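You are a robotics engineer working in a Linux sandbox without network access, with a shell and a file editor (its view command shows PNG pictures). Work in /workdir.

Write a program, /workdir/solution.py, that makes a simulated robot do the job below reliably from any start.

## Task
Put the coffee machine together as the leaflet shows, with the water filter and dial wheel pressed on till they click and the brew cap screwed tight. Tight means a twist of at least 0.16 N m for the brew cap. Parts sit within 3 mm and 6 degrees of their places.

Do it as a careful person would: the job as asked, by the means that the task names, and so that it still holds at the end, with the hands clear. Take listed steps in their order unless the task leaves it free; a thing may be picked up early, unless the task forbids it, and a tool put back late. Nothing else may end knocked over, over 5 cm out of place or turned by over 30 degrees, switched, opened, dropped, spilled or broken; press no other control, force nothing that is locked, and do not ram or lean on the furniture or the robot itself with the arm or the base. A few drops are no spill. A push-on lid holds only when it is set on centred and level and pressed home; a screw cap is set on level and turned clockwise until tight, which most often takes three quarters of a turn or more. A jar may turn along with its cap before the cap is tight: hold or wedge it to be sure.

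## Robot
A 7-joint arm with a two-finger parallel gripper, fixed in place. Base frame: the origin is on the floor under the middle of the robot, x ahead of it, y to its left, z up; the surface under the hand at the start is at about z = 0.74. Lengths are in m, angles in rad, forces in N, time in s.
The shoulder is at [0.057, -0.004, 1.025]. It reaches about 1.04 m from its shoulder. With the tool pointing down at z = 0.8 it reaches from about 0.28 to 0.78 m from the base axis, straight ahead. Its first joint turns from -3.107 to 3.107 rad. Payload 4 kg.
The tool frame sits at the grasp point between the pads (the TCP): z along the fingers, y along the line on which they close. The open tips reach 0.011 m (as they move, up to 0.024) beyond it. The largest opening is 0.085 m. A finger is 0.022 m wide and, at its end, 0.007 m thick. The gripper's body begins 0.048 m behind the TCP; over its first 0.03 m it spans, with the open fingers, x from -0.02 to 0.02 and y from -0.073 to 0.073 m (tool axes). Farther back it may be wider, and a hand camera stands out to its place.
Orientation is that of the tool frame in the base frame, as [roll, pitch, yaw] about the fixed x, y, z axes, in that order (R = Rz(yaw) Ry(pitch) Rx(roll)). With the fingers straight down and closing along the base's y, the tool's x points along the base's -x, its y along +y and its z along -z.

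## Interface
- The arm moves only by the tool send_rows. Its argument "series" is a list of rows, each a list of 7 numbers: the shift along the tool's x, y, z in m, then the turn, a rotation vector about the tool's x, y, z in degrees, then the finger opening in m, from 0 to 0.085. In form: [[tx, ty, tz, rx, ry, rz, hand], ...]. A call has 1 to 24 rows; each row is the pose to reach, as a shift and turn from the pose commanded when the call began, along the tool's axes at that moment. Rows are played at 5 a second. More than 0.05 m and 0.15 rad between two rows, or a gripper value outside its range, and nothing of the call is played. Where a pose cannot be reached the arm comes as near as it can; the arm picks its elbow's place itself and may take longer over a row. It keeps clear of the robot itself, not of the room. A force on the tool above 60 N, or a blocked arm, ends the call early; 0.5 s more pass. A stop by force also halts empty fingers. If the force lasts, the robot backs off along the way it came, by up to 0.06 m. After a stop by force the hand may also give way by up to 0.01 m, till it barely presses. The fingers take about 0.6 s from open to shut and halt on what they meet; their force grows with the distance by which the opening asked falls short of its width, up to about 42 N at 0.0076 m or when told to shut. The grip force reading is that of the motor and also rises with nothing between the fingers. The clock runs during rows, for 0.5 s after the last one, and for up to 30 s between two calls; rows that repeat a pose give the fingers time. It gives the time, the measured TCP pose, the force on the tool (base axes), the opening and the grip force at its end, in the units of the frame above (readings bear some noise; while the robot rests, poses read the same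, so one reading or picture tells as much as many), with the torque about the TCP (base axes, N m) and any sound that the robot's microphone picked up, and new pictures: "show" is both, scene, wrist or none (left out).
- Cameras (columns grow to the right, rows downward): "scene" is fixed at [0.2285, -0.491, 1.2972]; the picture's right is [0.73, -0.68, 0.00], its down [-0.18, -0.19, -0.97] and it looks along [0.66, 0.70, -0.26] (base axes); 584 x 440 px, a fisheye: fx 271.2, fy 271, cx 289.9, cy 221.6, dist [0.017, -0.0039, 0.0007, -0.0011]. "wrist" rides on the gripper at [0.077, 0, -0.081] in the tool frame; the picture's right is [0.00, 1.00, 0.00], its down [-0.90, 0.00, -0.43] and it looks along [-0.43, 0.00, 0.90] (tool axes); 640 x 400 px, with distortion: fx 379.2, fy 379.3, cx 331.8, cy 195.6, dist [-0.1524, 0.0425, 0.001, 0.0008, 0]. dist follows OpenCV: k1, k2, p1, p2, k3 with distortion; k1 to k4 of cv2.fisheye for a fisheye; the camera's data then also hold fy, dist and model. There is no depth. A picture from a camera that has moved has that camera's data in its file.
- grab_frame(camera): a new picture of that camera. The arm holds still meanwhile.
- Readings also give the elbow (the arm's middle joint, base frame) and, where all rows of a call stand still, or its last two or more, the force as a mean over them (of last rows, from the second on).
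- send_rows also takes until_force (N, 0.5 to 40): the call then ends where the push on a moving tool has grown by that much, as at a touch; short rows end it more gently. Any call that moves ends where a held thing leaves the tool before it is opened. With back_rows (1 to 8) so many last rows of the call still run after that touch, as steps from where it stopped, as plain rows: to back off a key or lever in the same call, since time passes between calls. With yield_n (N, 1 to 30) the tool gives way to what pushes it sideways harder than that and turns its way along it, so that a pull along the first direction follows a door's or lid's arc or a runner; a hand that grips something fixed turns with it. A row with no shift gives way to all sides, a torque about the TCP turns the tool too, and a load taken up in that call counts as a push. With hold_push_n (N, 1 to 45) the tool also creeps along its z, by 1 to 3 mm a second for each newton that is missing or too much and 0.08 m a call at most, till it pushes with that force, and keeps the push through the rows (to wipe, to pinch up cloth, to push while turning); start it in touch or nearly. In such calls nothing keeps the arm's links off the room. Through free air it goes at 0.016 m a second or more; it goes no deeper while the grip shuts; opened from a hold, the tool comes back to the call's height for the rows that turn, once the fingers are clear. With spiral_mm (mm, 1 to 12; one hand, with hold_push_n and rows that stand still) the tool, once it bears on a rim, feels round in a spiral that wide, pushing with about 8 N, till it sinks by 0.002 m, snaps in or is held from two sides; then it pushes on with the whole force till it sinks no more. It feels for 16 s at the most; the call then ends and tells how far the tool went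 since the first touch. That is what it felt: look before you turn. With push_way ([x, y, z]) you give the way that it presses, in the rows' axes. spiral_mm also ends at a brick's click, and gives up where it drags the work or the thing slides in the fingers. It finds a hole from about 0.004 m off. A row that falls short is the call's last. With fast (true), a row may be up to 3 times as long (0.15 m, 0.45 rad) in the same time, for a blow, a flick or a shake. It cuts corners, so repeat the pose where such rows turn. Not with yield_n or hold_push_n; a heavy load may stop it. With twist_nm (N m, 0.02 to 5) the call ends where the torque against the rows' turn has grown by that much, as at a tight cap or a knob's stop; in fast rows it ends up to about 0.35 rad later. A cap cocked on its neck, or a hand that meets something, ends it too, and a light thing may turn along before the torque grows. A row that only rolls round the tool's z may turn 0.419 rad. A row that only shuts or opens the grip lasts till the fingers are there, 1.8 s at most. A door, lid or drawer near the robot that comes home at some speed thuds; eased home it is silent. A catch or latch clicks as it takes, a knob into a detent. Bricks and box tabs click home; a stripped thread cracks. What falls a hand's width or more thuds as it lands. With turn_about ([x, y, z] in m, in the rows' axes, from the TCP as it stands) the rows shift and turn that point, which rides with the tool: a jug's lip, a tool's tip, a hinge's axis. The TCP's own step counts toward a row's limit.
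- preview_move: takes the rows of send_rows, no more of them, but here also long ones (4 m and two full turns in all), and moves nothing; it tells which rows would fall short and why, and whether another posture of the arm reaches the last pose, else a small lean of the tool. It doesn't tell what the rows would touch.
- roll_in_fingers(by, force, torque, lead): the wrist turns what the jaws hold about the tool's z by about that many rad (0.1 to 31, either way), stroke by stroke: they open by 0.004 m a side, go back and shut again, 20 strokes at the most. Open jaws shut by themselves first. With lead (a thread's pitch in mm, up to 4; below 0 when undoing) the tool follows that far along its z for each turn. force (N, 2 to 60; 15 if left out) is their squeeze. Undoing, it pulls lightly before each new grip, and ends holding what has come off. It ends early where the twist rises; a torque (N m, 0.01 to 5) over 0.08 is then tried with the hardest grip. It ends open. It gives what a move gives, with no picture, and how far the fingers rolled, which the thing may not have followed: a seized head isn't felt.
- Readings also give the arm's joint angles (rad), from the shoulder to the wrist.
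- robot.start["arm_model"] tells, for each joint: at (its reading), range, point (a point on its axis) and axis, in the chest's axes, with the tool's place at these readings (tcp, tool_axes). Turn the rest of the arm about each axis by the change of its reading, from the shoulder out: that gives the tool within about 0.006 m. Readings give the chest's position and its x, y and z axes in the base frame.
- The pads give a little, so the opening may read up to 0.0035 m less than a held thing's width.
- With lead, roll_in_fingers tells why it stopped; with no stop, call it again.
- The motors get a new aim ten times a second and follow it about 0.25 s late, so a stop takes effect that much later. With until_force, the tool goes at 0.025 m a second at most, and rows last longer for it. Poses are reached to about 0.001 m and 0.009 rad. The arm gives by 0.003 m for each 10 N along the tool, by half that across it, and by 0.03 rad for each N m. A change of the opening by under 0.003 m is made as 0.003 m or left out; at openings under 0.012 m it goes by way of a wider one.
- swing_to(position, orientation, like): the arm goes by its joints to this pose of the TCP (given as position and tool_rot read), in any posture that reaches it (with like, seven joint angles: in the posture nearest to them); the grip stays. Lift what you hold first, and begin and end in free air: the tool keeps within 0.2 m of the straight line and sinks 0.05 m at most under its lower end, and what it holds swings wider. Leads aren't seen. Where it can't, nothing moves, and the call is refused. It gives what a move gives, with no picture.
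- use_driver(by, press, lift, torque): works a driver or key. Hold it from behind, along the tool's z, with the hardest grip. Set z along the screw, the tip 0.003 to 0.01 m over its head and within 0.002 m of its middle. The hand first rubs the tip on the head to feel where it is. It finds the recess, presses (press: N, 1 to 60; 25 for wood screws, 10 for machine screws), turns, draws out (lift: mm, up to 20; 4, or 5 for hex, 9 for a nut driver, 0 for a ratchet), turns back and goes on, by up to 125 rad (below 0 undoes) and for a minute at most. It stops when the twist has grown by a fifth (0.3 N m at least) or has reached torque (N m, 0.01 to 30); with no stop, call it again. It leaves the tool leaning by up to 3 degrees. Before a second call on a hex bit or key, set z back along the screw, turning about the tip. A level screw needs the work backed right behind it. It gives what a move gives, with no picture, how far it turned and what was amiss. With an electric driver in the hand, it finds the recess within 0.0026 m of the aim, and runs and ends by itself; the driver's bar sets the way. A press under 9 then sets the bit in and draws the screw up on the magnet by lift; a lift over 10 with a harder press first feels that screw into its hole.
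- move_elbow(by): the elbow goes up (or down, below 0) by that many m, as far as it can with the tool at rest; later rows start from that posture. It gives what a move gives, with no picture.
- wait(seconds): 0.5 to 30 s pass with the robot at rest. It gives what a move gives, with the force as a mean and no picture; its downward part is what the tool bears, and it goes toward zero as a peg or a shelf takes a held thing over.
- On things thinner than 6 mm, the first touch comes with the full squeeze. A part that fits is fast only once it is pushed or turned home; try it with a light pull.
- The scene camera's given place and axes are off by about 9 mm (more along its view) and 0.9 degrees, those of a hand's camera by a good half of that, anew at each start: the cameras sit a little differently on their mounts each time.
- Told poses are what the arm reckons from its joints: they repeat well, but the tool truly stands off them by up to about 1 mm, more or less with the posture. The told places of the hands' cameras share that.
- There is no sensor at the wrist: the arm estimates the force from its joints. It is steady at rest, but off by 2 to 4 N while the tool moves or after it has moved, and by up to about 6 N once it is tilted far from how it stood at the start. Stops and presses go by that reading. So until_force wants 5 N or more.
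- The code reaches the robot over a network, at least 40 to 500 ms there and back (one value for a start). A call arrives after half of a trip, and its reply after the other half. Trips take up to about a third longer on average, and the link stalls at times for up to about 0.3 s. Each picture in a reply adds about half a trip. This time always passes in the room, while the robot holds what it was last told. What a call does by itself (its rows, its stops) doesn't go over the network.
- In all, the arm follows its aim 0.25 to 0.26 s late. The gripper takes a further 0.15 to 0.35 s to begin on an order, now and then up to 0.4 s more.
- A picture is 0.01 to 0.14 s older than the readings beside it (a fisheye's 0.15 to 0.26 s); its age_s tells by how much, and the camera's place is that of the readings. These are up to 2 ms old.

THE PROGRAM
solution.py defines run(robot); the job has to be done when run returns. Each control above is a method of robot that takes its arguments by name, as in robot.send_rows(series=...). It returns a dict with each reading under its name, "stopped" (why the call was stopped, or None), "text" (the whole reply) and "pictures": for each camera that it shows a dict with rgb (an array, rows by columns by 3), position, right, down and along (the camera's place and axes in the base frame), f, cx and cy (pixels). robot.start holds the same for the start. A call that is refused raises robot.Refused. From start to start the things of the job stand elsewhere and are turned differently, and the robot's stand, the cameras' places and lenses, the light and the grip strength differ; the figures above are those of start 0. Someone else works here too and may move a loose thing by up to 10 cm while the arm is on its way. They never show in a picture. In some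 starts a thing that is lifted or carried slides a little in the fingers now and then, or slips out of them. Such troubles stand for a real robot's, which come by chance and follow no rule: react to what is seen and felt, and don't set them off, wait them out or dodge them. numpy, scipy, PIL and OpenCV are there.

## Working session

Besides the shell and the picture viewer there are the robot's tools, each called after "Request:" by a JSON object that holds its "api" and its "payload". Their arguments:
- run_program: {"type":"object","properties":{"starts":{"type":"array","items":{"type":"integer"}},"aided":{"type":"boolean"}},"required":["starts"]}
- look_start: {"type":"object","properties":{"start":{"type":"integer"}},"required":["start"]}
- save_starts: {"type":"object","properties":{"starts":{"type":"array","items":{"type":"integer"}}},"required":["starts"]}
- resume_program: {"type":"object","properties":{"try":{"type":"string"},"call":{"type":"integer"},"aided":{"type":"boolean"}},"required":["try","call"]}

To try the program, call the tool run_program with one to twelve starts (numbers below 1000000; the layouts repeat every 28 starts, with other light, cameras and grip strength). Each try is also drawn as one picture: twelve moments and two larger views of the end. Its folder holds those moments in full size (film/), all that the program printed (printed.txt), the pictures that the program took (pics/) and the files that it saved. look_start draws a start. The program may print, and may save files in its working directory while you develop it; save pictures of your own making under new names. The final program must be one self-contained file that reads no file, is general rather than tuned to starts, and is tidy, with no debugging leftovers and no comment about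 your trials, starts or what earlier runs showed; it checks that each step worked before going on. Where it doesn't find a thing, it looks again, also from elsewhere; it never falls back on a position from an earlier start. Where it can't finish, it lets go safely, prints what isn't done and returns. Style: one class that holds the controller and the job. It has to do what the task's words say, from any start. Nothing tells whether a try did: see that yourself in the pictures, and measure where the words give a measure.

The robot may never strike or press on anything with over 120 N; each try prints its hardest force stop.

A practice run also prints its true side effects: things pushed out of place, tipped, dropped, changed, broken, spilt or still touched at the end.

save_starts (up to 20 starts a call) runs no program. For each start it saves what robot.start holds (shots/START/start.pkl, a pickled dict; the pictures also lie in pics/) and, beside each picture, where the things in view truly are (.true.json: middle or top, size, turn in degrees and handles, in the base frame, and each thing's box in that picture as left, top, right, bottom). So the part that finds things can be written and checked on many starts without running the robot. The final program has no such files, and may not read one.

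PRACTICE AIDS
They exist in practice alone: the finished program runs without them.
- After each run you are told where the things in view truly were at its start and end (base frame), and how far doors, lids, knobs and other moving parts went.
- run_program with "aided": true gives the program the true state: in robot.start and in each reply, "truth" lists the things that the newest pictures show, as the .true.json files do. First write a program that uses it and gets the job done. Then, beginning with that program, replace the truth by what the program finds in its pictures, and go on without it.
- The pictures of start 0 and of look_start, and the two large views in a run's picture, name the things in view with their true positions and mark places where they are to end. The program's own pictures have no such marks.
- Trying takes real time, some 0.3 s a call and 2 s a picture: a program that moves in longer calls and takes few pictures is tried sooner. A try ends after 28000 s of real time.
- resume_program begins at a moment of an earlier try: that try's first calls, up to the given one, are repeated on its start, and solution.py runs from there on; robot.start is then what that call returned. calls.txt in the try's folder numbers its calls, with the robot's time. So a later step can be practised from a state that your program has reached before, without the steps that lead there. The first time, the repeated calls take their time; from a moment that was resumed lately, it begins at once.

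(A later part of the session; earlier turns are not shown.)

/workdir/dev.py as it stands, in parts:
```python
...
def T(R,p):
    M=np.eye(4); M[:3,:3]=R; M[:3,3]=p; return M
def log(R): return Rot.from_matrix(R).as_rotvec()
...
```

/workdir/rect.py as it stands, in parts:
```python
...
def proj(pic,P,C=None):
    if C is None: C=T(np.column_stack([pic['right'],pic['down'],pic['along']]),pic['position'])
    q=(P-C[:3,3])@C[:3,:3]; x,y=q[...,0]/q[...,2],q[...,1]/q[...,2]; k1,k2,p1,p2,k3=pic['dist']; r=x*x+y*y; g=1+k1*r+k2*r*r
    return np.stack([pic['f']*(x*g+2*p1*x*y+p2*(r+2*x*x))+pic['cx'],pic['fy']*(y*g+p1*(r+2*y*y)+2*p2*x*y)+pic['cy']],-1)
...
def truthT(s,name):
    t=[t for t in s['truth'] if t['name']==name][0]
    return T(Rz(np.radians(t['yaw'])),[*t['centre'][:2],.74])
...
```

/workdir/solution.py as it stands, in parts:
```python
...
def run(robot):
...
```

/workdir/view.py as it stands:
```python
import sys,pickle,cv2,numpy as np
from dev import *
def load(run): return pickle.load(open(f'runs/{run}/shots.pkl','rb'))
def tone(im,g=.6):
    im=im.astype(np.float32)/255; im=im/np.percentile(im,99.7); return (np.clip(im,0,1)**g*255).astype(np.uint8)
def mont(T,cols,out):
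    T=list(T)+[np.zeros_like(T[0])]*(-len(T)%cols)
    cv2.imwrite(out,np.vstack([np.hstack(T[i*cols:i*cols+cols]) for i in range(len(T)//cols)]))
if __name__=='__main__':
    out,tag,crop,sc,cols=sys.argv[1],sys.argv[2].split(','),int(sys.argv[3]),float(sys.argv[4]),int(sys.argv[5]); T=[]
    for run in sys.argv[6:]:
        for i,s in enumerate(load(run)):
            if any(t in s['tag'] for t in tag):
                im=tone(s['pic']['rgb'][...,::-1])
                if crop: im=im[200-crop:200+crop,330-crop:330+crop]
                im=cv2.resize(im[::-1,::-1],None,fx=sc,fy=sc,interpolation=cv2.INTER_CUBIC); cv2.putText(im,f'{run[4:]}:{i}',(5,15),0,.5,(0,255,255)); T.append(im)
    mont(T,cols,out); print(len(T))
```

View /workdir/a.png

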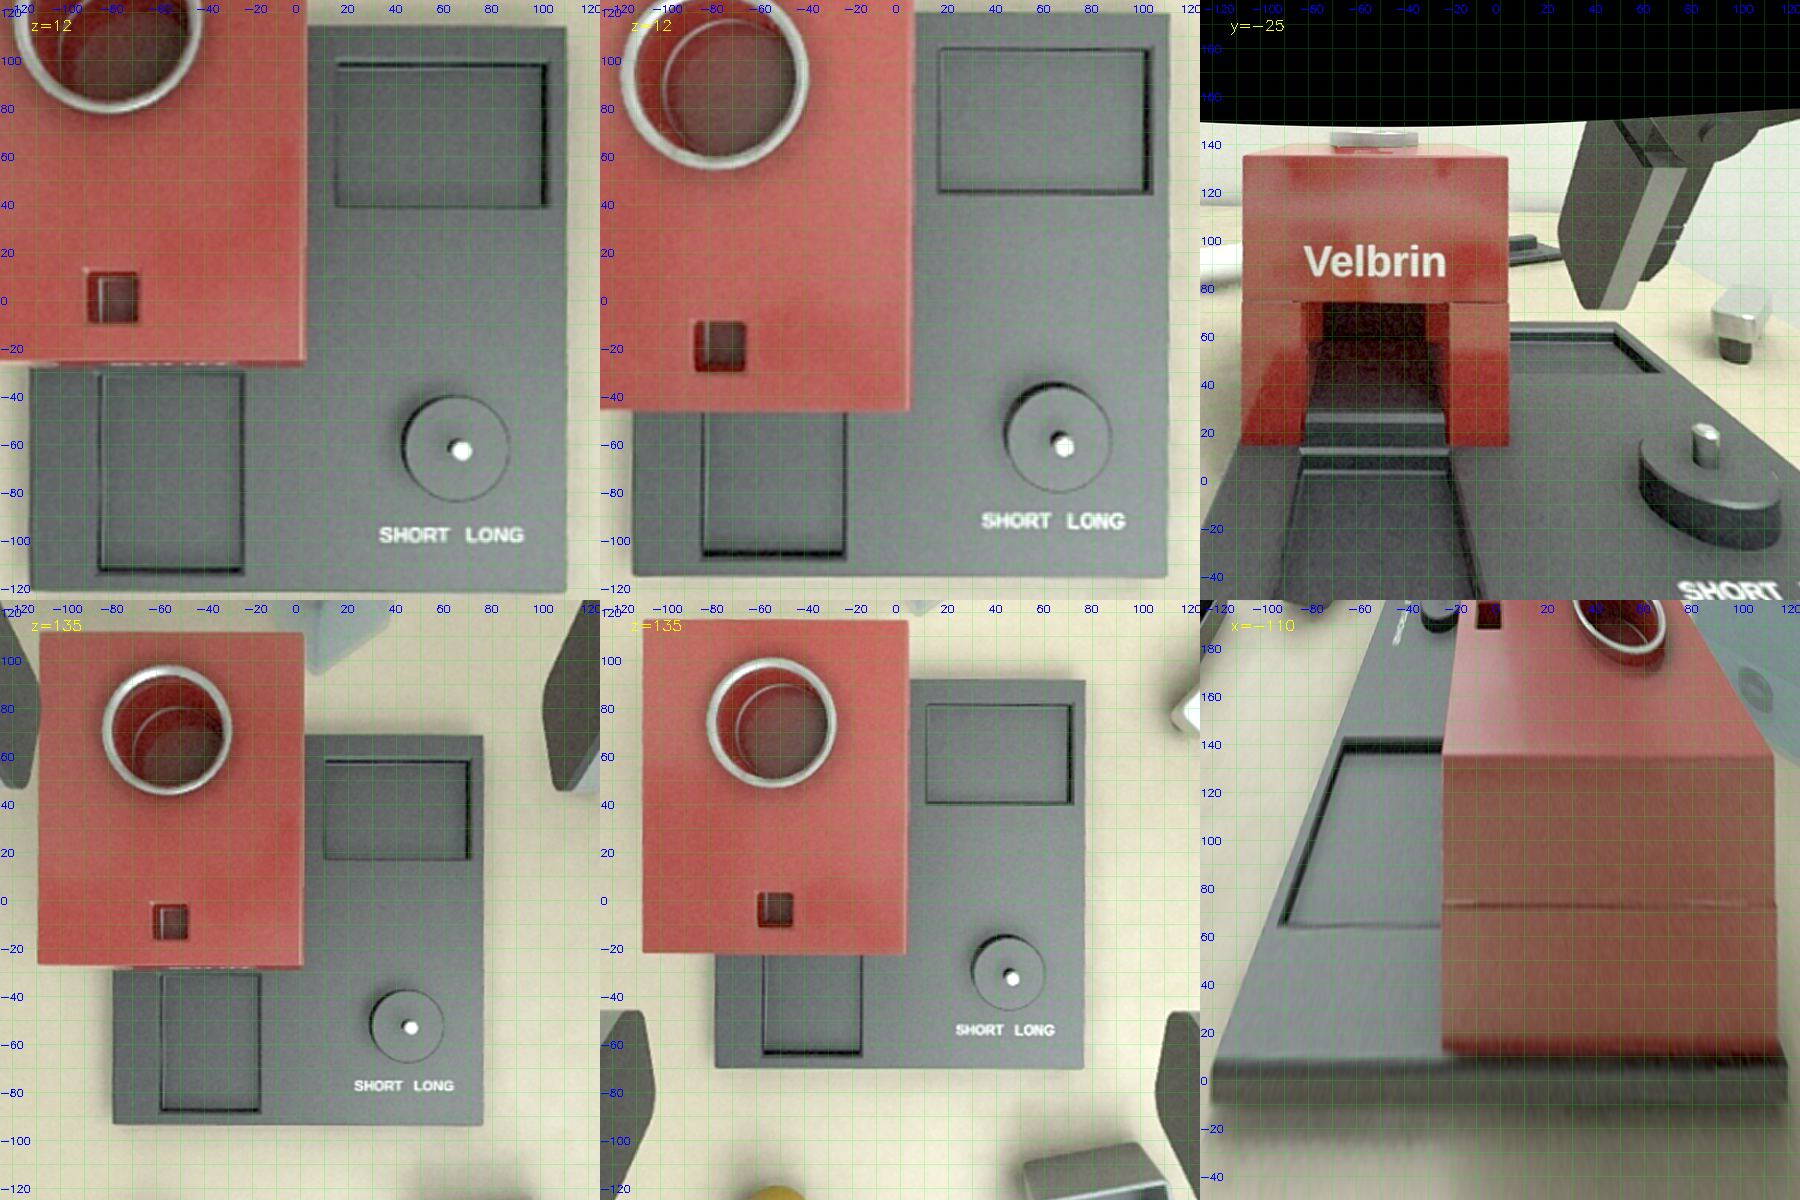

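```bash
cd /workdir; cat > core.py <<'E'
from types import SimpleNamespace as Bag
import cv2
import numpy as np
from scipy.spatial.transform import Rotation
MM=1e-3
def turn(vector):
    return cv2.Rodrigues(np.asarray(vector, float))[0]
def frame(position=(0, 0, 0), rotation=(0, 0, 0)):
    pose = np.eye(4)
    pose[:3, :3] = turn(rotation) if np.ndim(rotation) == 1 else rotation
    pose[:3, 3] = position
    return pose
inverse=np.linalg.inv
def apply(pose, points):
    return points @ pose[:3, :3].T + pose[:3, 3]
def unit(v):
    return v / (np.linalg.norm(v, axis=-1, keepdims=True) + 1e-12)

def outline(z, half_x, half_y=None, radius=0.0):
    if half_y is None:
        a = np.arange(32) * np.pi / 16
        return np.column_stack([half_x * np.cos(a), half_x * np.sin(a), np.full(32, z)])
    arc = np.linspace(0, np.pi / 2, 5) if radius else np.array([np.pi / 4])
    return np.array([(sx * (half_x - radius) + radius * np.cos(a), sy * (half_y - radius) + radius * np.sin(a), z)
                     for k, (sx, sy) in enumerate(((1, 1), (-1, 1), (-1, -1), (1, -1))) for a in arc + k * np.pi / 2])

def loft(colour, rings, at=(0, 0, 0), ends=(True, True), rotation=(0,0,0)):
    v = apply(frame(at,rotation),np.array([outline(*r) for r in rings])) * MM
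    w = np.roll(v, -1, 1)
    side = unit(np.cross(w[1:] - v[:-1], v[1:] - w[:-1]))
    rim = [unit(np.cross(v[k, 0] - v[k].mean(0), v[k, 1] - v[k].mean(0))) * s for k, s in ((0, -1), (-1, 1))]
    bands = np.concatenate([np.broadcast_to(rim[0], v[:1].shape), side, np.broadcast_to(rim[1], v[:1].shape)])
    if rings[-1][0]<rings[0][0]: bands[0]*=-1
    edges = np.concatenate([np.stack([v, w, bands[:-1], bands[1:]], -2).reshape(-1, 4, 3),
                            np.stack([v[:-1], v[1:], side, np.roll(side, 1, 1)], -2).reshape(-1, 4, 3)])
    faces = [np.stack([v[:-1], w[:-1], w[1:]], -2), np.stack([v[:-1], w[1:], v[1:]], -2)]
    if ends[0]: faces.append(np.stack([w[0], v[0], np.broadcast_to(v[0].mean(0), v[0].shape)], -2))
    if ends[1]: faces.append(np.stack([v[-1], w[-1], np.broadcast_to(v[-1].mean(0), v[0].shape)], -2))
    return Bag(colour=colour, edges=edges, faces=np.concatenate([f.reshape(-1, 3, 3) for f in faces]))

def shape(lofts, spacing, like=None):
    edges = np.concatenate([l.edges for l in lofts])
    if like is None:
        length = np.linalg.norm(edges[:, 1] - edges[:, 0], axis=1)/(spacing*MM)
        count = np.round(np.cumsum(length)); count=np.diff(count,prepend=0).astype(int)
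        k = np.repeat(np.arange(len(edges)), count)
        t = np.concatenate([(np.arange(n) + 0.5) / n for n in count if n])[:, None]
    else: k,t=like.k,like.t
    a, b, left, right = edges[k].transpose(1, 0, 2)
    return Bag(k=k,t=t,points=a + t * (b - a), along=unit(b - a), left=left, right=right, crease=(left * right).sum(1) < 0.85,
               faces=np.concatenate([l.faces for l in lofts]),edges=edges,owner=np.concatenate([np.full(len(l.edges),i) for i,l in enumerate(lofts)])[k])

def hidden(points, faces, slack=0.8*MM):
    """points, faces in camera axes"""
    a, b, c = faces.transpose(1, 0, 2).astype(np.float32)
    p = points.astype(np.float32)
    planes = [np.cross(a, b), np.cross(b, c), np.cross(c, a)]
    volume = (a * planes[1]).sum(1)
    u, v, w = (p @ (n * np.sign(volume)[:, None]).T for n in planes)
    near = (1 - slack / np.linalg.norm(p, axis=1))[:, None]
    return ((u >= 0) & (v >= 0) & (w >= 0) & (np.abs(volume) < near * (u + v + w))).any(1)

def visible(sh, pose, others=None):
    eye = inverse(pose)[:3, 3]
    ray = unit(eye - sh.points)
    l, r = (ray * sh.left).sum(1), (ray * sh.right).sum(1)
    k = np.flatnonzero(((l > 0) != (r > 0)) | (sh.crease & (l > 0)))
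    faces = apply(pose, sh.faces)
    if others is not None: faces = np.concatenate([faces, others])
    return k[~hidden(apply(pose, sh.points[k]), faces)]

def project(lens, points):
    z = np.maximum(points[..., 2], 1e-3)
    x, y = np.clip(points[..., 0] / z,-1.5,1.5), np.clip(points[..., 1] / z,-1.5,1.5)
    k1, k2, p1, p2, k3 = lens.dist
    r = x * x + y * y
    g = 1 + r * (k1 + r * (k2 + r * k3))
    return np.stack([lens.fx * (x * g + 2 * p1 * x * y + p2 * (r + 2 * x * x)) + lens.cx,
                     lens.fy * (y * g + p1 * (r + 2 * y * y) + 2 * p2 * x * y) + lens.cy], -1)

def make_view(pic,tool=None):
    rgb=pic['rgb']
    tone=cv2.GaussianBlur(np.log(rgb.astype(np.float32)+40),(0,0),0.6)
    noise=float(np.median(np.linalg.norm(tone[:,2:]-tone[:,:-2],axis=2)))/2
    return Bag(rgb=rgb,tone=tone,noise=noise,tool=tool,lens=Bag(fx=pic['f'],fy=pic['fy'],cx=pic['cx'],cy=pic['cy'],dist=pic['dist']),
        told=frame(pic['position'],Rotation.from_matrix(np.column_stack([pic['right'],pic['down'],pic['along']])).as_matrix()))

STEP=0.5
def profiles(view, uv, normal, reach):
    s = np.arange(-reach - 1, reach + 1.01, STEP)
    tangent = normal[:, ::-1] * (1, -1)
    line = sum(cv2.remap(view.tone, (uv[:, None] + normal[:, None] * s[:, None] + tangent[:, None] * t).astype(np.float32), None,
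                         cv2.INTER_LINEAR, borderMode=cv2.BORDER_REPLICATE) for t in (-2.2, -1.1, 0, 1.1, 2.2)) / 5
    d=line[:, 2:] - line[:, :-2]
    return s[1:-1], np.linalg.norm(d, axis=2), d.sum(2)

def peaks(view,uv,normal,reach):
    s,g,d=profiles(view,uv,normal,reach)
    a,b,c=g[:,:-2],g[:,1:-1],g[:,2:]; s=s[1:-1]
    top=(b>a)&(b>=c)
    strength=b*b/(b*b+(4*view.noise+.01)**2)
    score=top*strength*np.sqrt(b)*np.exp(-.5*(s/(0.5*reach))**2)
    j=score.argmax(1); i=np.arange(len(j))
    off=s[j]+STEP*.5*(a[i,j]-c[i,j])/np.minimum(a[i,j]-2*b[i,j]+c[i,j],-1e-9)*top[i,j]
    return off,strength[i,j]*top[i,j],np.sign(d[:,1:-1][i,j])
E
cat > meas.py <<'E'
from core import *
import view as V, rect as RC, dev, pickle
NOM=frame(dev.CAMP,Rotation.from_matrix(dev.CAMR).as_matrix())
def fingers(w):
    return np.concatenate([loft('',[(-70,13,16),(-24,13,9),(14,13,6),],at=(0,s*(w*500+5),0)).faces for s in(-1,1)])
def getviews(run,tag=None,idx=None):
    o=[]
    for i,s in enumerate(V.load(run)):
        if (idx is not None and i in idx) or (idx is None and s['tag']==tag):
            v=make_view(s['pic'],s['tool']); v.s=s; v.run=run; v.i=i; v.fing=apply(inverse(NOM),fingers(s['width'] or .085)); o.append(v)
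    return o
def solve(views,build,par,free,o2c,spacing,reaches,prior={},verbose=True):
    """par: dict of scalars; o2c(par,view)->4x4; build(par)->lofts"""
    for reach in reaches:
        sh=shape(build(par),spacing); D=[]
        def lens(p,v): return Bag(fx=v.lens.fx*(1+p.get(v.run+'f',0)*1e-3),fy=v.lens.fy*(1+p.get(v.run+'f',0)*1e-3),cx=v.lens.cx+p.get(v.run+'cx',0),cy=v.lens.cy+p.get(v.run+'cy',0),dist=np.array(v.lens.dist)+[p.get(v.run+'k',0)*1e-3,0,0,0,0])
        for v in views:
            M=o2c(par,v); k=visible(sh,M,v.fing); L=lens(par,v); uv=project(L,apply(M,sh.points[k])); t=project(L,apply(M,sh.points[k]+sh.along[k]*1e-4))-uv
            ok=(uv>6).all(1)&(uv<(634,394)).all(1); k,uv,t=k[ok],uv[ok],t[ok]
            n=unit(t)[:,::-1]*(1,-1); off,w,pol=peaks(v,uv,n,reach); D.append((k,uv,n,off,w,pol)); v.dbg=(uv,n,off,w); v.k=k
        def res(p):
            s=shape(build(p),spacing,sh)
            return np.concatenate([((project(lens(p,v),apply(o2c(p,v),s.points[k]))-uv)*n).sum(1)-off+p.get(v.run+'bias',0)*pol for v,(k,uv,n,off,w,pol) in zip(views,D)])
        r=res(par); J=np.column_stack([(res({**par,f:par.get(f,0)+.01})-r)/.01 for f in free]); w0=np.concatenate([d[4] for d in D]); dx=np.zeros(len(free))
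        pr=np.array([1/prior.get(f,30)**2 for f in free]); x0=np.array([par.get(f,0) if f in prior else 0 for f in free])
        for it in range(8):
            e=r+J@dx; w=w0/(1+(e/(.15*reach+.1))**2); H=J.T@(J*w[:,None])+np.diag(pr); dx=-np.linalg.solve(H,J.T@(w*r)+pr*x0)
        for f,x in zip(free,dx): par[f]=par.get(f,0)+x
    sd=np.sqrt(np.diag(np.linalg.inv(H)))
    if verbose:
        print('med resid %.3f n=%d'%(np.median(np.abs(e[w0>.5])),(w0>.5).sum()))
        print(', '.join('%s=%.2f(%.2f)'%(f,par[f],s) for f,s in zip(free,sd) if not f.startswith('j')))
    return par
def draw(v,sc=2,crop=True,size=None):
    im=cv2.resize(V.tone(v.rgb[...,::-1]),None,fx=sc,fy=sc,interpolation=cv2.INTER_CUBIC); uv,n,off,w=v.dbg
    for p,o,ww in zip(uv,off,w): cv2.circle(im,tuple(np.round(((p+.5)*sc-.5)*16).astype(int)),14,(0,255,0) if abs(o)<.7 and ww>.4 else (255,0,0) if ww<=.4 else (0,0,255),-1,cv2.LINE_AA,4)
    if crop:
        c=(uv.min(0)+uv.max(0))/2*sc; h=(uv.max(0)-uv.min(0)).max()*sc/2+12*sc
        im=cv2.resize(cv2.getRectSubPix(im,(int(2*h),int(2*h)),tuple(map(float,c))),(size,size),interpolation=cv2.INTER_AREA)
    im=im[::-1,::-1].copy(); cv2.putText(im,f'{v.run[4:]}:{v.i}',(5,15),0,.5,(0,255,255)); return im
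def mount(p,run): return NOM@frame([p.get(run+a,0)*MM for a in 'xyz'],[p.get(run+'r'+a,0)*MM for a in 'xyz'])
def cam(p,v): return v.tool@frame([p.get(f'j{v.run}{v.i}'+a,0)*MM for a in 'xyz'],[p.get(f'j{v.run}{v.i}r'+a,0)*MM for a in 'xyz'])@mount(p,v.run)
E
cat > m1.py <<'E'
from meas import *
def build(p):
    p=Bag(**p); c=p.ch
    return [loft('k',[(0,110,116),(p.bz,110,116)],ends=(0,0)),
     loft('r',[(p.bz,p.hx,p.hy),(p.tz,p.hx,p.hy)],at=(p.x0,p.y0,0),ends=(0,1)),
     loft('k',[(p.bz,p.chx+c,p.chy+c),(p.bz-c,p.chx,p.chy),(p.cz,p.chx,p.chy)],at=(p.cx,p.cy,0),ends=(0,0)),
     loft('k',[(p.bz,p.thx+c,p.thy+c),(p.bz-c,p.thx,p.thy),(p.tkz,p.thx,p.thy)],at=(p.tx,p.ty,0),ends=(0,0)),
     loft('k',[(p.bz,p.dr),(p.dz,p.dr)],at=(p.dx,p.dy,0),ends=(0,1)),
     loft('m',[(p.dz,p.pr),(p.pz,p.pr)],at=(p.dx,p.dy,0),ends=(0,1)),
     loft('m',[(p.rz0,p.ro),(p.rz,p.ro),(p.rz,p.ri),(p.rz0,p.ri)],at=(p.wx,p.wy,0),ends=(0,0)),
     loft('r',[(p.tz+.3,p.sh,p.sh),(p.tz+.2,p.sh,p.sh)],at=(p.sx,p.sy,0),ends=(0,0)),
     loft('r',[(.2,p.ow,p.oh),(.1,p.ow,p.oh)],at=(p.ox,p.y0-p.hy,p.oz),ends=(0,0),rotation=(np.pi/2,0,0)),
     ]
P=dict(bz=14,hx=55,hy=68.5,tz=134,x0=-52,y0=45,ch=1.5,chx=30,chy=41,cx=-52,cy=-67,cz=7,thx=43.5,thy=30,tx=59,ty=73,tkz=7,dr=21,dz=26,dx=63,dy=-58,pr=3.5,pz=38,ro=26,ri=22.5,rz=142.5,rz0=137,wx=-52,wy=72,sh=7.5,sx=-52,sy=-6,ow=29.5,oh=24.5,ox=-52,oz=49)
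if __name__=='__main__':
    dims=list(P); runs=['005_start16','005_start5']; vs=[v for r in runs for v in getviews(r,'coffee machine')]
    T0={r:RC.truthT(V.load(r)[0],'coffee machine') for r in runs}
    def o2c(p,v): return inverse(cam(p,v))@T0[v.run]@frame([p.get(v.run+'mx',0)*MM,p.get(v.run+'my',0)*MM,p.get(v.run+'mz',0)*MM],[0,0,p.get(v.run+'ma',0)*MM])
    cal=[r+a for r in runs for a in('x','y','z','rx','ry','rz','mx','my','ma')]
    solve(vs,lambda p:build(p)[:2],P,cal,o2c,5,[16,12,8])
    solve(vs,lambda p:build(p)[:2],P,cal+dims[:6],o2c,5,[8,6,4,3,3])
    cal+=[r+a for r in runs for a in ('f','k','cx','cy','bias','mz')]
    solve(vs,lambda p:build(p)[:2],P,cal+dims[:6],o2c,5,[3,3,2])
    jit=[f'j{v.run}{v.i}{a}' for v in vs for a in ('x','y','z','rx','ry','rz')]
    solve(vs,lambda p:build(p)[:2],P,cal+dims[:6]+jit,o2c,5,[3,2,2],prior={j:(.3 if j[-2]!='r' else 1.) for j in jit})
    print(np.array([P[j] for j in jit]).reshape(-1,6).std(0))
    solve(vs,build,P,dims[6:],o2c,2.5,[6,5,4,3,3,2,2,2])
    pickle.dump(P,open('P.pkl','wb'))
    V.mont([draw(vs[i],1.5,False) for i in (1,7,9,12,13,10)],2,'a.png')
E
time python3 m1.py
```

```text
med resid 0.636 n=7812
005_start16x=-1.49(0.08), 005_start16y=-1.08(0.07), 005_start16z=4.42(0.05), 005_start16rx=-8.24(0.26), 005_start16ry=4.43(0.28), 005_start16rz=-2.51(0.30), 005_start16mx=0.40(0.02), 005_start16my=-0.38(0.02), 005_start16ma=1.81(0.36), 005_start5x=-5.68(0.08), 005_start5y=-1.68(0.06), 005_start5z=5.99(0.04), 005_start5rx=6.04(0.22), 005_start5ry=4.83(0.25), 005_start5rz=0.95(0.30), 005_start5mx=0.03(0.02), 005_start5my=0.44(0.02), 005_start5ma=-0.24(0.36)
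med resid 0.426 n=7708
005_start16x=-1.61(0.10), 005_start16y=0.00(0.10), 005_start16z=3.24(0.08), 005_start16rx=-7.11(0.31), 005_start16ry=4.83(0.33), 005_start16rz=-4.92(0.37), 005_start16mx=0.47(0.03), 005_start16my=-0.35(0.03), 005_start16ma=2.67(0.45), 005_start5x=-6.30(0.08), 005_start5y=-0.54(0.08), 005_start5z=4.61(0.08), 005_start5rx=7.44(0.25), 005_start5ry=6.75(0.27), 005_start5rz=-2.69(0.31), 005_start5mx=0.24(0.03), 005_start5my=0.66(0.03), 005_start5ma=2.38(0.40), bz=15.92(0.07), hx=54.81(0.03), hy=69.00(0.03), tz=134.63(0.08), x0=-52.36(0.04), y0=44.87(0.04)
med resid 0.321 n=7611
005_start16x=-1.51(0.10), 005_start16y=0.75(0.12), 005_start16z=2.66(0.23), 005_start16rx=-3.78(1.47), 005_start16ry=6.18(1.01), 005_start16rz=-4.78(0.38), 005_start16mx=0.41(0.03), 005_start16my=-0.49(0.03), 005_start16ma=1.25(0.46), 005_start5x=-6.07(0.09), 005_start5y=-0.48(0.12), 005_start5z=5.18(0.23), 005_start5rx=8.83(1.30), 005_start5ry=6.98(0.90), 005_start5rz=-1.82(0.35), 005_start5mx=0.15(0.03), 005_start5my=0.60(0.03), 005_start5ma=1.55(0.44), 005_start16f=-0.19(0.86), 005_start16k=0.08(0.82), 005_start16cx=0.69(0.44), 005_start16cy=-1.11(0.61), 005_start16bias=-0.13(0.03), 005_start16mz=3.95(0.12), 005_start5f=-1.10(0.76), 005_start5k=-0.58(0.69), 005_start5cx=0.38(0.37), 005_start5cy=-0.57(0.55), 005_start5bias=-0.05(0.03), 005_start5mz=2.71(0.13), bz=13.27(0.10), hx=54.80(0.03), hy=68.95(0.03), tz=131.93(0.11), x0=-52.25(0.04), y0=44.88(0.04)
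med resid 0.195 n=7613
005_start16x=-1.64(0.21), 005_start16y=0.91(0.24), 005_start16z=2.49(0.41), 005_start16rx=-3.50(1.65), 005_start16ry=4.85(1.50), 005_start16rz=-4.95(0.96), 005_start16mx=0.48(0.10), 005_start16my=-0.42(0.10), 005_start16ma=1.73(1.10), 005_start5x=-5.84(0.22), 005_start5y=-0.63(0.25), 005_start5z=5.05(0.42), 005_start5rx=9.68(1.62), 005_start5ry=6.35(1.45), 005_start5rz=-0.89(1.02), 005_start5mx=0.17(0.10), 005_start5my=0.45(0.10), 005_start5ma=0.61(1.16), 005_start16f=1.45(1.14), 005_start16k=-0.52(1.07), 005_start16cx=-0.06(0.64), 005_start16cy=-1.00(0.71), 005_start16bias=-0.13(0.03), 005_start16mz=3.71(0.34), 005_start5f=-0.26(1.07), 005_start5k=-1.87(1.06), 005_start5cx=0.37(0.60), 005_start5cy=-1.06(0.69), 005_start5bias=-0.06(0.03), 005_start5mz=2.70(0.37), bz=13.10(0.11), hx=54.79(0.03), hy=68.96(0.03), tz=131.99(0.13), x0=-52.29(0.04), y0=44.92(0.04)
[0.14956977 0.1987881  0.17750383 0.43583635 0.49294598 0.45221132]
med resid 0.275 n=37676
ch=1.36(0.02), chx=29.71(0.02), chy=40.81(0.03), cx=-52.39(0.02), cy=-67.43(0.03), cz=4.53(0.06), thx=43.16(0.02), thy=29.68(0.02), tx=58.95(0.02), ty=72.03(0.02), tkz=11.78(0.04), dr=20.97(0.02), dz=26.62(0.07), dx=62.85(0.03), dy=-56.29(0.03), pr=3.60(0.05), pz=38.21(0.14), ro=25.88(0.02), ri=22.49(0.02), rz=139.40(0.04), rz0=139.11(0.05), wx=-52.36(0.02), wy=70.14(0.02), sh=7.28(0.03), sx=-52.23(0.05), sy=-5.88(0.05), ow=29.84(0.04), oh=24.60(0.04), ox=-52.95(0.04), oz=48.04(0.04)
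real	0m17.291s
user	0m18.722s
sys	0m0.541s
```

View /workdir/a.png

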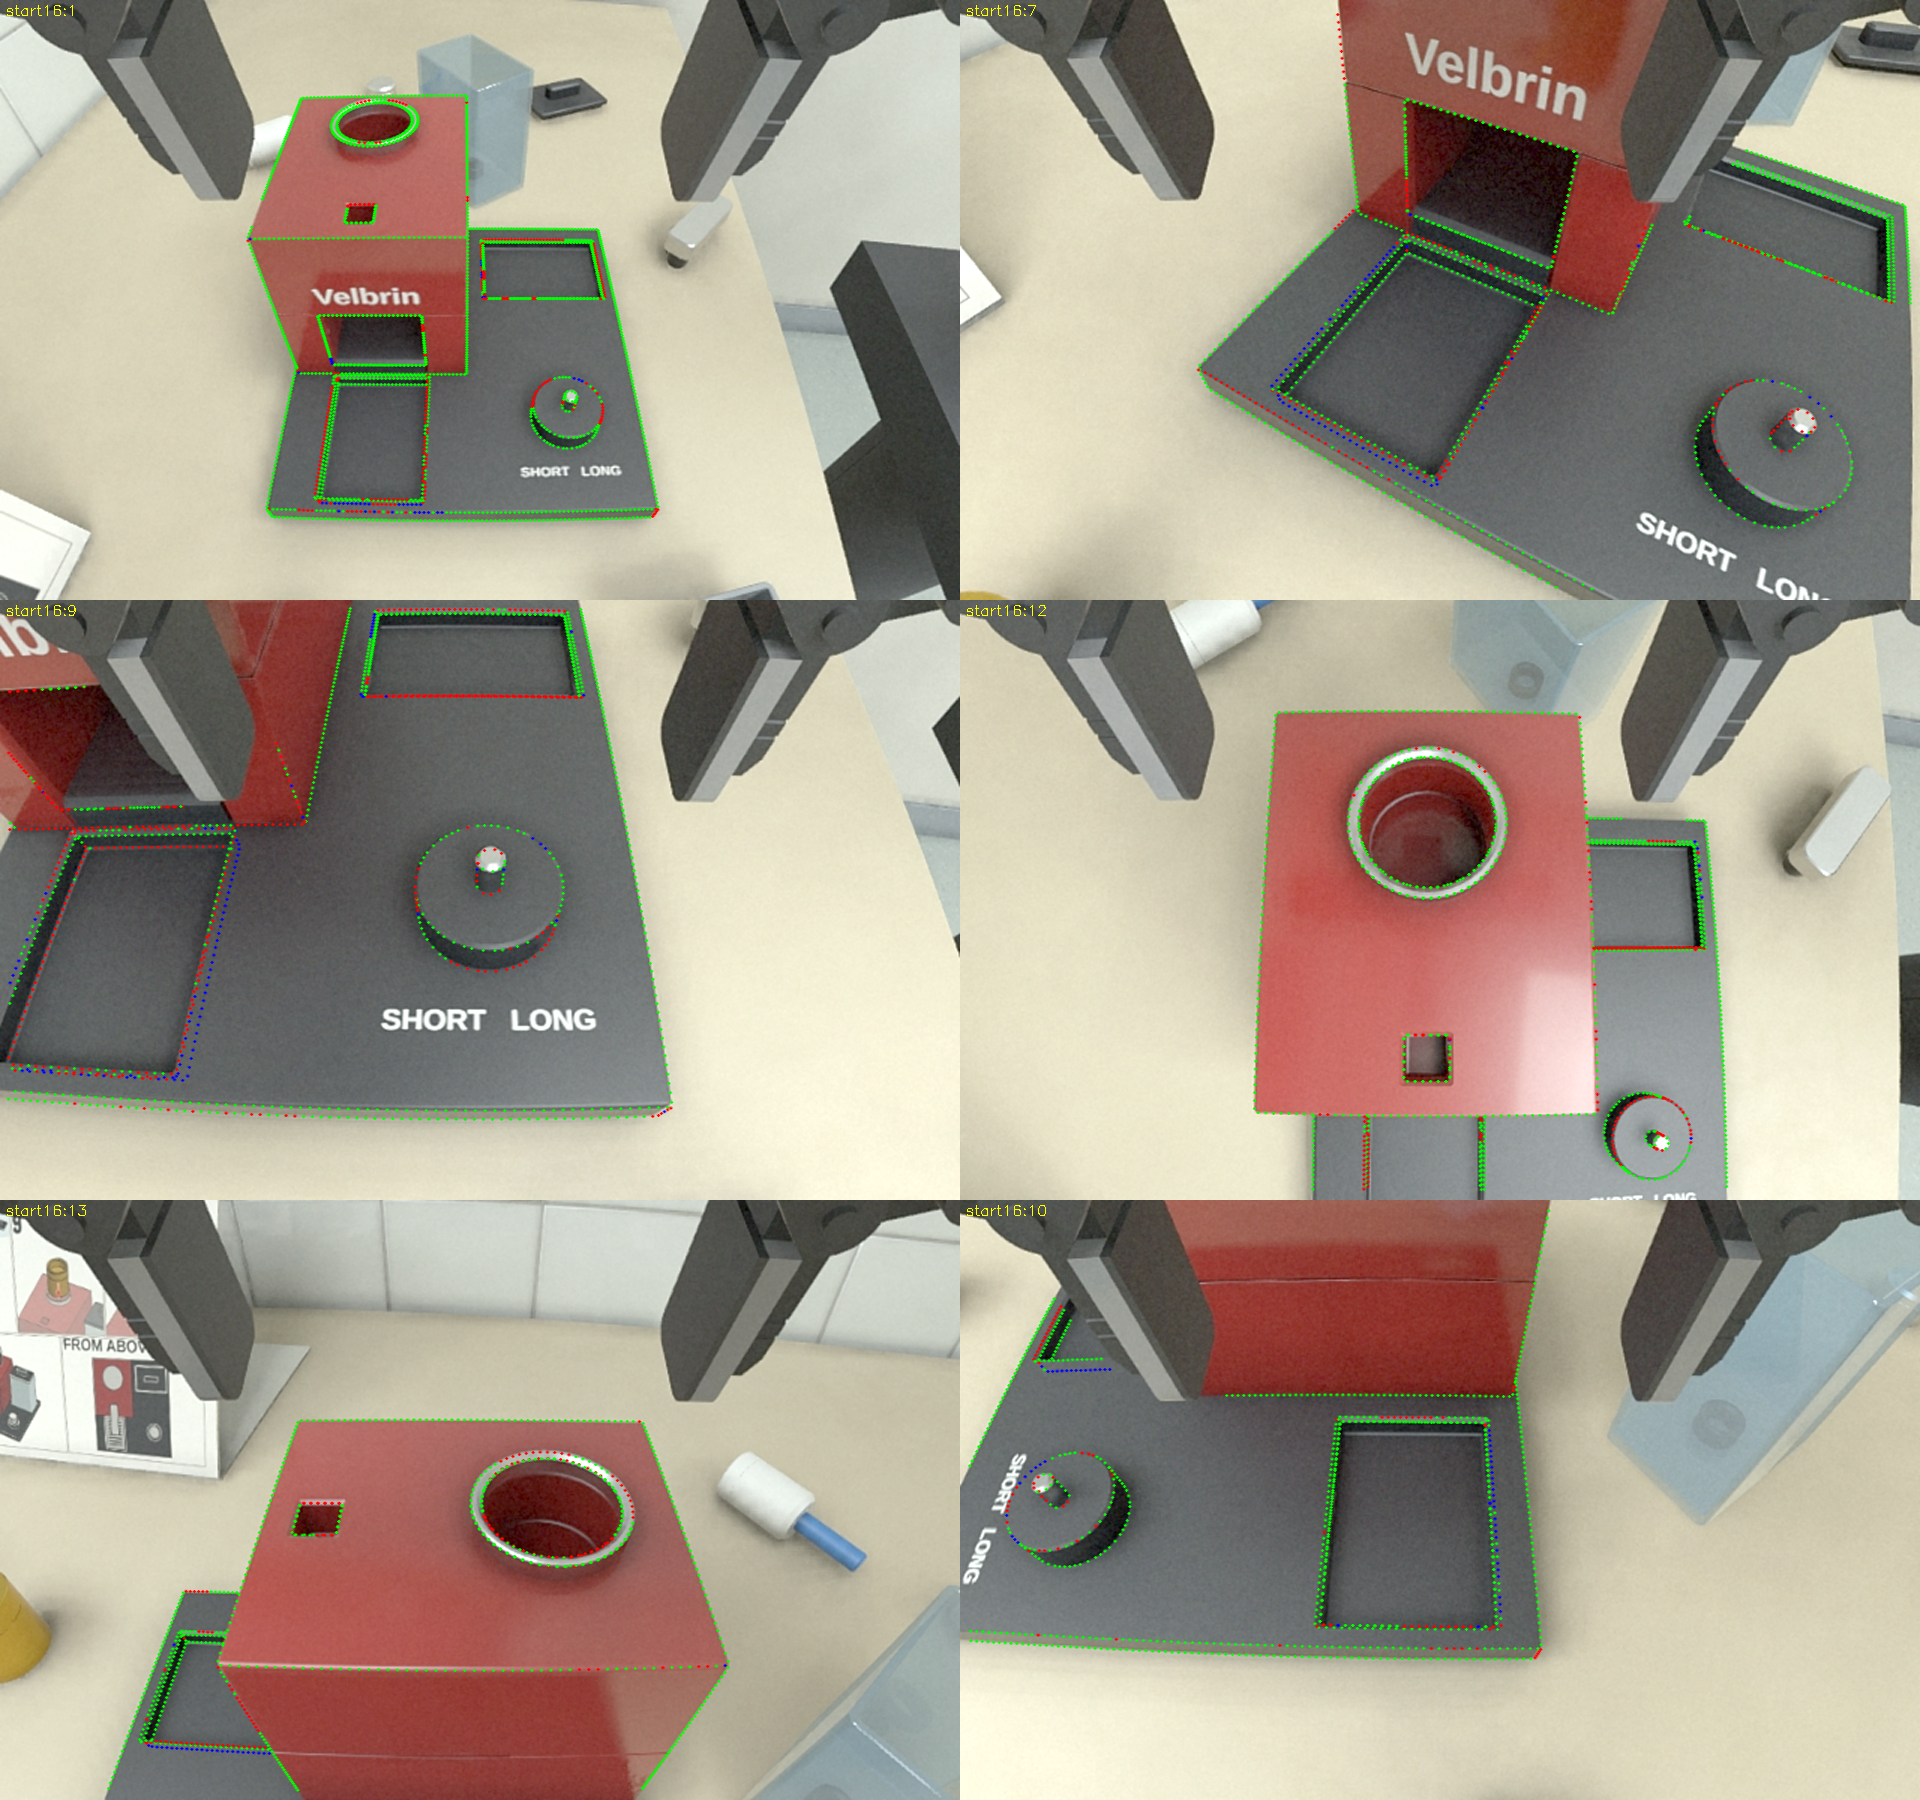

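```bash
cd /workdir; cat > m2.py <<'E'
from meas import *
import m1,sys
runs=['005_start16','005_start5']
# recalibrate with table-height-consistent machine
def mb(p): 
    p=Bag(**p); return [loft('k',[(p.b0,110,116),(p.bz,110,116)],ends=(0,0)),loft('r',[(p.bz,p.hx,p.hy),(135,p.hx,p.hy)],at=(p.x0,p.y0,0),ends=(0,1))]
def calib(runs,P):
    vs=[v for r in runs for v in getviews(r,'coffee machine')]; T0={r:RC.truthT(V.load(r)[0],'coffee machine') for r in runs}
    def o2c(p,v): return inverse(cam(p,v))@T0[v.run]@frame([p.get(v.run+'mx',0)*MM,p.get(v.run+'my',0)*MM,0],[0,0,p.get(v.run+'ma',0)*MM])
    cal=[r+a for r in runs for a in('x','y','z','rx','ry','rz','mx','my','ma')]
    solve(vs,mb,P,cal,o2c,5,[16,12,8,5,3],verbose=False)
    jit=[f'j{v.run}{v.i}{a}' for v in vs for a in ('x','y','z','rx','ry','rz')]
    solve(vs,mb,P,cal+['b0','bz','hx','hy','x0','y0']+jit,o2c,5,[3,2,2],prior={j:(.3 if j[-2]!='r' else 1.) for j in jit})
if __name__=='__main__':
    P=dict(b0=2,bz=16,hx=54.8,hy=69,x0=-52.3,y0=44.9); calib(runs,P); pickle.dump(P,open('P2.pkl','wb'))
E
python3 m2.py
cat > m3.py <<'E'
from meas import *
import sys
runs=['005_start16','005_start5']
def B(f): return lambda p: f(Bag(**p))
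PARTS={
'capsule bin':(dict(hx=28,hy=38,h=45,w=2.5,r=4,kx=13,ky=5.5,k0=26,k1=38,fl=3),lambda p:[loft('',[(0,p.hx,p.hy,p.r),(p.h,p.hx,p.hy,p.r),(p.h,p.hx-p.w,p.hy-p.w,1),(p.fl,p.hx-p.w,p.hy-p.w,1)],at=(0,43.5-p.hy,0)),loft('',[(p.k0,p.kx,p.ky,2),(p.k1,p.kx,p.ky,2)],at=(0,43.5-2*p.hy-p.ky,0))]),
'drip cup':(dict(hx=29,hy=40,h=32,w=2.5,r=4,fl=3),lambda p:[loft('',[(0,p.hx,p.hy,p.r),(p.h,p.hx,p.hy,p.r),(p.h,p.hx-p.w,p.hy-p.w,1),(p.fl,p.hx-p.w,p.hy-p.w,1)])]),
'drip grid':(dict(hx=29,hy=40,h=14,z0=7,r=4,ins=3.2,sl=19,sw=1.5,sp=8),lambda p:[loft('',[(p.z0,p.hx,p.hy,p.r),(p.h,p.hx,p.hy,p.r)]),loft('',[(0,p.hx-p.ins,p.hy-p.ins,1),(p.z0,p.hx-p.ins,p.hy-p.ins,1)])]+[loft('',[(p.h+.1,p.sl,p.sw),(p.h,p.sl,p.sw)],at=(0,(k-3.5)*p.sp,0),ends=(0,0)) for k in range(8)]),
'water tank':(dict(hx=42.5,hy=29,h=115,w=2.5,r=4,ro=9,ri=6,rz=13),lambda p:[loft('',[(0,p.hx,p.hy,p.r),(p.h,p.hx,p.hy,p.r),(p.h,p.hx-p.w,p.hy-p.w,1),(p.h-1,p.hx-p.w,p.hy-p.w,1)],ends=(0,0)),loft('',[(3,p.ro),(p.rz,p.ro),(p.rz,p.ri),(3,p.ri)])]),
'tank lid':(dict(hx=42.5,hy=29,z0=6,z1=10,r=4,ins=3.2,kx=19,ky=6.5,kr=4,h=25,c=1.5),lambda p:[loft('',[(p.z0,p.hx,p.hy,p.r),(p.z1,p.hx,p.hy,p.r)]),loft('',[(0,p.hx-p.ins,p.hy-p.ins,1),(p.z0,p.hx-p.ins,p.hy-p.ins,1)]),loft('',[(p.z1,p.kx,p.ky,p.kr),(p.h-p.c,p.kx,p.ky,p.kr),(p.h,p.kx-p.c,p.ky-p.c,p.kr-p.c)])]),
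'brew chamber':(dict(r=22,h=48,ri=16.7,c=1.5,fl=32,c0=1),lambda p:[loft('',[(0,p.r-p.c0),(p.c0,p.r),(p.h,p.r),(p.h,p.ri+p.c),(p.h-p.c,p.ri),(p.fl,p.ri)])]),
'coffee capsule':(dict(r=16,z1=23,r2=13,z2=29,c0=1),lambda p:[loft('',[(0,p.r-p.c0),(p.c0,p.r),(p.z1,p.r),(p.z2,p.r2),(30,6)])]),
'brew cap':(dict(r=29.5,r1=30,z1=44,z2=46,r3=27,z3=50),lambda p:[loft('',[(0,p.r),(p.z1,p.r)]),loft('',[(p.z1,p.r1),(p.z2,p.r1),(p.z3,p.r3),(52,10)])]),
'dial wheel':(dict(r=16,z1=17,r2=14,h=19),lambda p:[loft('',[(0,p.r),(p.z1,p.r),(p.h,p.r2)])]),
'coffee spout':(dict(hx=12,hy=39,z0=16,h=32,r=6,c=1,pg=7,py=25,nr=6,ny=-29),lambda p:[loft('',[(p.z0,p.hx,p.hy,p.r),(p.h-p.c,p.hx,p.hy,p.r),(p.h,p.hx-p.c,p.hy-p.c,p.r-p.c)]),loft('',[(0,p.pg,p.pg),(p.z0,p.pg,p.pg)],at=(0,p.py,0)),loft('',[(0,p.nr),(p.z0,p.nr)],at=(0,p.ny,0))]),
}
if __name__=='__main__':
  C=pickle.load(open('P2.pkl','rb')); ims=[]
  for name,(P,f) in PARTS.items():
    vs=[v for r in runs for v in getviews(r,name) if (r,v.i)!=('005_start16',36)]
    if name=='coffee spout': vs=getviews(runs[0],idx=[3,12,42,6,1])+vs[1:]
    dims=list(P); P={**C,**P}
    T0={v.run:RC.truthT(v.s,name) for v in vs}
    def o2c(p,v): return inverse(cam(p,v))@T0[v.run]@frame([p.get(v.run+'ox',0)*MM,p.get(v.run+'oy',0)*MM,0],[0,0,p.get(v.run+'oa',0)*MM])
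    ps=[r+a for r in T0 for a in ('ox','oy','oa')]; jit=[f'j{v.run}{v.i}{a}' for v in vs for a in 'xyz']
    print(name); solve(vs,B(f),P,ps+jit,o2c,2,[5,4],prior={j:.3 for j in jit},verbose=False)
    solve(vs,B(f),P,dims+ps+jit,o2c,2,[5,4,3,3,2,2],prior={j:.3 for j in jit})
    ims+=[draw(v,3,True,360) for v in ([vs[0],vs[-1]] if name!='coffee spout' else [vs[0],vs[1],vs[2],vs[3],vs[4],vs[-1],vs[-2]])]
  V.mont(ims,5,'a.png')
E
python3 m3.py | sed 's/005_start/s/g'
```

```text
med resid 0.199 n=7643
005_start16x=-1.60(0.20), 005_start16y=0.69(0.14), 005_start16z=3.26(0.11), 005_start16rx=-5.56(0.50), 005_start16ry=4.92(0.66), 005_start16rz=-4.87(0.96), 005_start16mx=0.49(0.10), 005_start16my=-0.40(0.10), 005_start16ma=1.72(1.09), 005_start5x=-5.97(0.21), 005_start5y=-0.32(0.14), 005_start5z=4.54(0.11), 005_start5rx=7.54(0.48), 005_start5ry=5.86(0.67), 005_start5rz=-1.20(1.01), 005_start5mx=0.20(0.10), 005_start5my=0.45(0.10), 005_start5ma=0.95(1.15), b0=3.12(0.12), bz=15.96(0.08), hx=54.78(0.03), hy=68.97(0.03), x0=-52.32(0.04), y0=44.91(0.04)
capsule bin
med resid 0.150 n=3327
hx=28.23(0.03), hy=37.81(0.04), h=43.83(0.06), w=3.05(0.03), r=5.32(0.11), kx=13.29(0.11), ky=5.78(0.04), k0=29.82(0.38), k1=39.26(0.14), fl=3.01(0.10), s16ox=-0.78(0.19), s16oy=0.68(0.18), s16oa=-9.78(1.11), s5ox=0.35(0.13), s5oy=0.24(0.13), s5oa=7.88(0.77)
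drip cup
med resid 0.157 n=1521
hx=29.17(0.05), hy=40.29(0.07), h=30.70(0.13), w=2.95(0.04), r=3.98(0.18), fl=3.00(0.17), s16ox=-0.73(0.18), s16oy=-0.13(0.18), s16oa=-6.83(0.96), s5ox=0.68(0.32), s5oy=0.35(0.32), s5oa=4.49(1.77)
drip grid
med resid 0.123 n=9925
hx=28.41(0.03), hy=39.49(0.04), h=14.67(0.13), z0=3.89(0.14), r=4.14(0.14), ins=5.15(0.21), sl=18.89(0.03), sw=1.40(0.01), sp=8.04(0.01), s16ox=0.13(0.13), s16oy=0.88(0.12), s16oa=-4.58(0.58), s5ox=0.91(0.13), s5oy=0.32(0.13), s5oa=-0.05(0.61)
water tank
med resid 0.361 n=3357
hx=42.65(0.04), hy=29.01(0.04), h=114.84(0.10), w=2.66(0.03), r=3.56(0.15), ro=8.13(0.11), ri=6.54(0.13), rz=9.02(2.22), s16ox=-0.50(0.15), s16oy=-0.04(0.16), s16oa=-3.39(1.15), s5ox=0.07(0.16), s5oy=-0.48(0.15), s5oa=5.72(0.96)
tank lid
med resid 0.144 n=2683
hx=42.66(0.05), hy=29.10(0.03), z0=6.73(0.16), z1=10.33(0.14), r=4.29(0.14), ins=2.45(0.10), kx=20.12(0.07), ky=7.11(0.03), kr=4.50(0.18), h=25.56(0.14), c=2.08(0.04), s16ox=0.61(0.15), s16oy=-0.38(0.14), s16oa=3.30(0.90), s5ox=0.04(0.16), s5oy=0.34(0.16), s5oa=-5.68(0.96)
brew chamber
med resid 0.225 n=1738
r=21.93(0.03), h=48.04(0.16), ri=16.64(0.03), c=1.53(0.03), fl=30.10(0.27), c0=0.85(0.21), s5ox=-0.19(0.12), s5oy=-0.44(0.12), s5oa=-9.72(13.47)
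coffee capsule
med resid 0.134 n=766
r=15.95(0.04), z1=21.22(0.32), r2=13.61(0.04), z2=27.13(0.17), c0=0.84(0.20), s16ox=0.43(0.16), s16oy=-0.85(0.15), s16oa=9.17(23.78), s5ox=-0.82(0.19), s5oy=-0.74(0.22), s5oa=-3.55(25.85)
brew cap
med resid 0.320 n=1281
r=28.96(0.06), r1=30.14(0.05), z1=43.96(0.13), z2=43.99(0.12), r3=26.02(0.04), z3=50.23(0.11), s16ox=0.87(0.21), s16oy=0.41(0.18), s16oa=-0.20(14.17), s5ox=-0.69(0.20), s5oy=0.53(0.18), s5oa=-10.02(15.13)
dial wheel
med resid 0.167 n=315
r=16.07(0.07), z1=16.90(0.15), r2=14.15(0.06), h=19.12(0.15), s16ox=-1.28(0.55), s16oy=0.29(0.31), s16oa=-28.31(28.75), s5ox=0.98(0.24), s5oy=0.37(0.32), s5oa=22.08(27.28)
coffee spout
med resid 0.215 n=1445
hx=11.87(0.04), hy=39.14(0.09), z0=17.10(0.18), h=31.38(0.14), r=6.05(0.20), c=-0.02(0.04), pg=6.86(0.11), py=25.68(0.25), nr=7.38(0.15), ny=-26.71(0.23), s16ox=1.31(0.15), s16oy=1.19(0.22), s16oa=-4.32(1.86), s5ox=0.24(0.18), s5oy=0.22(0.20), s5oa=5.74(1.27)
```

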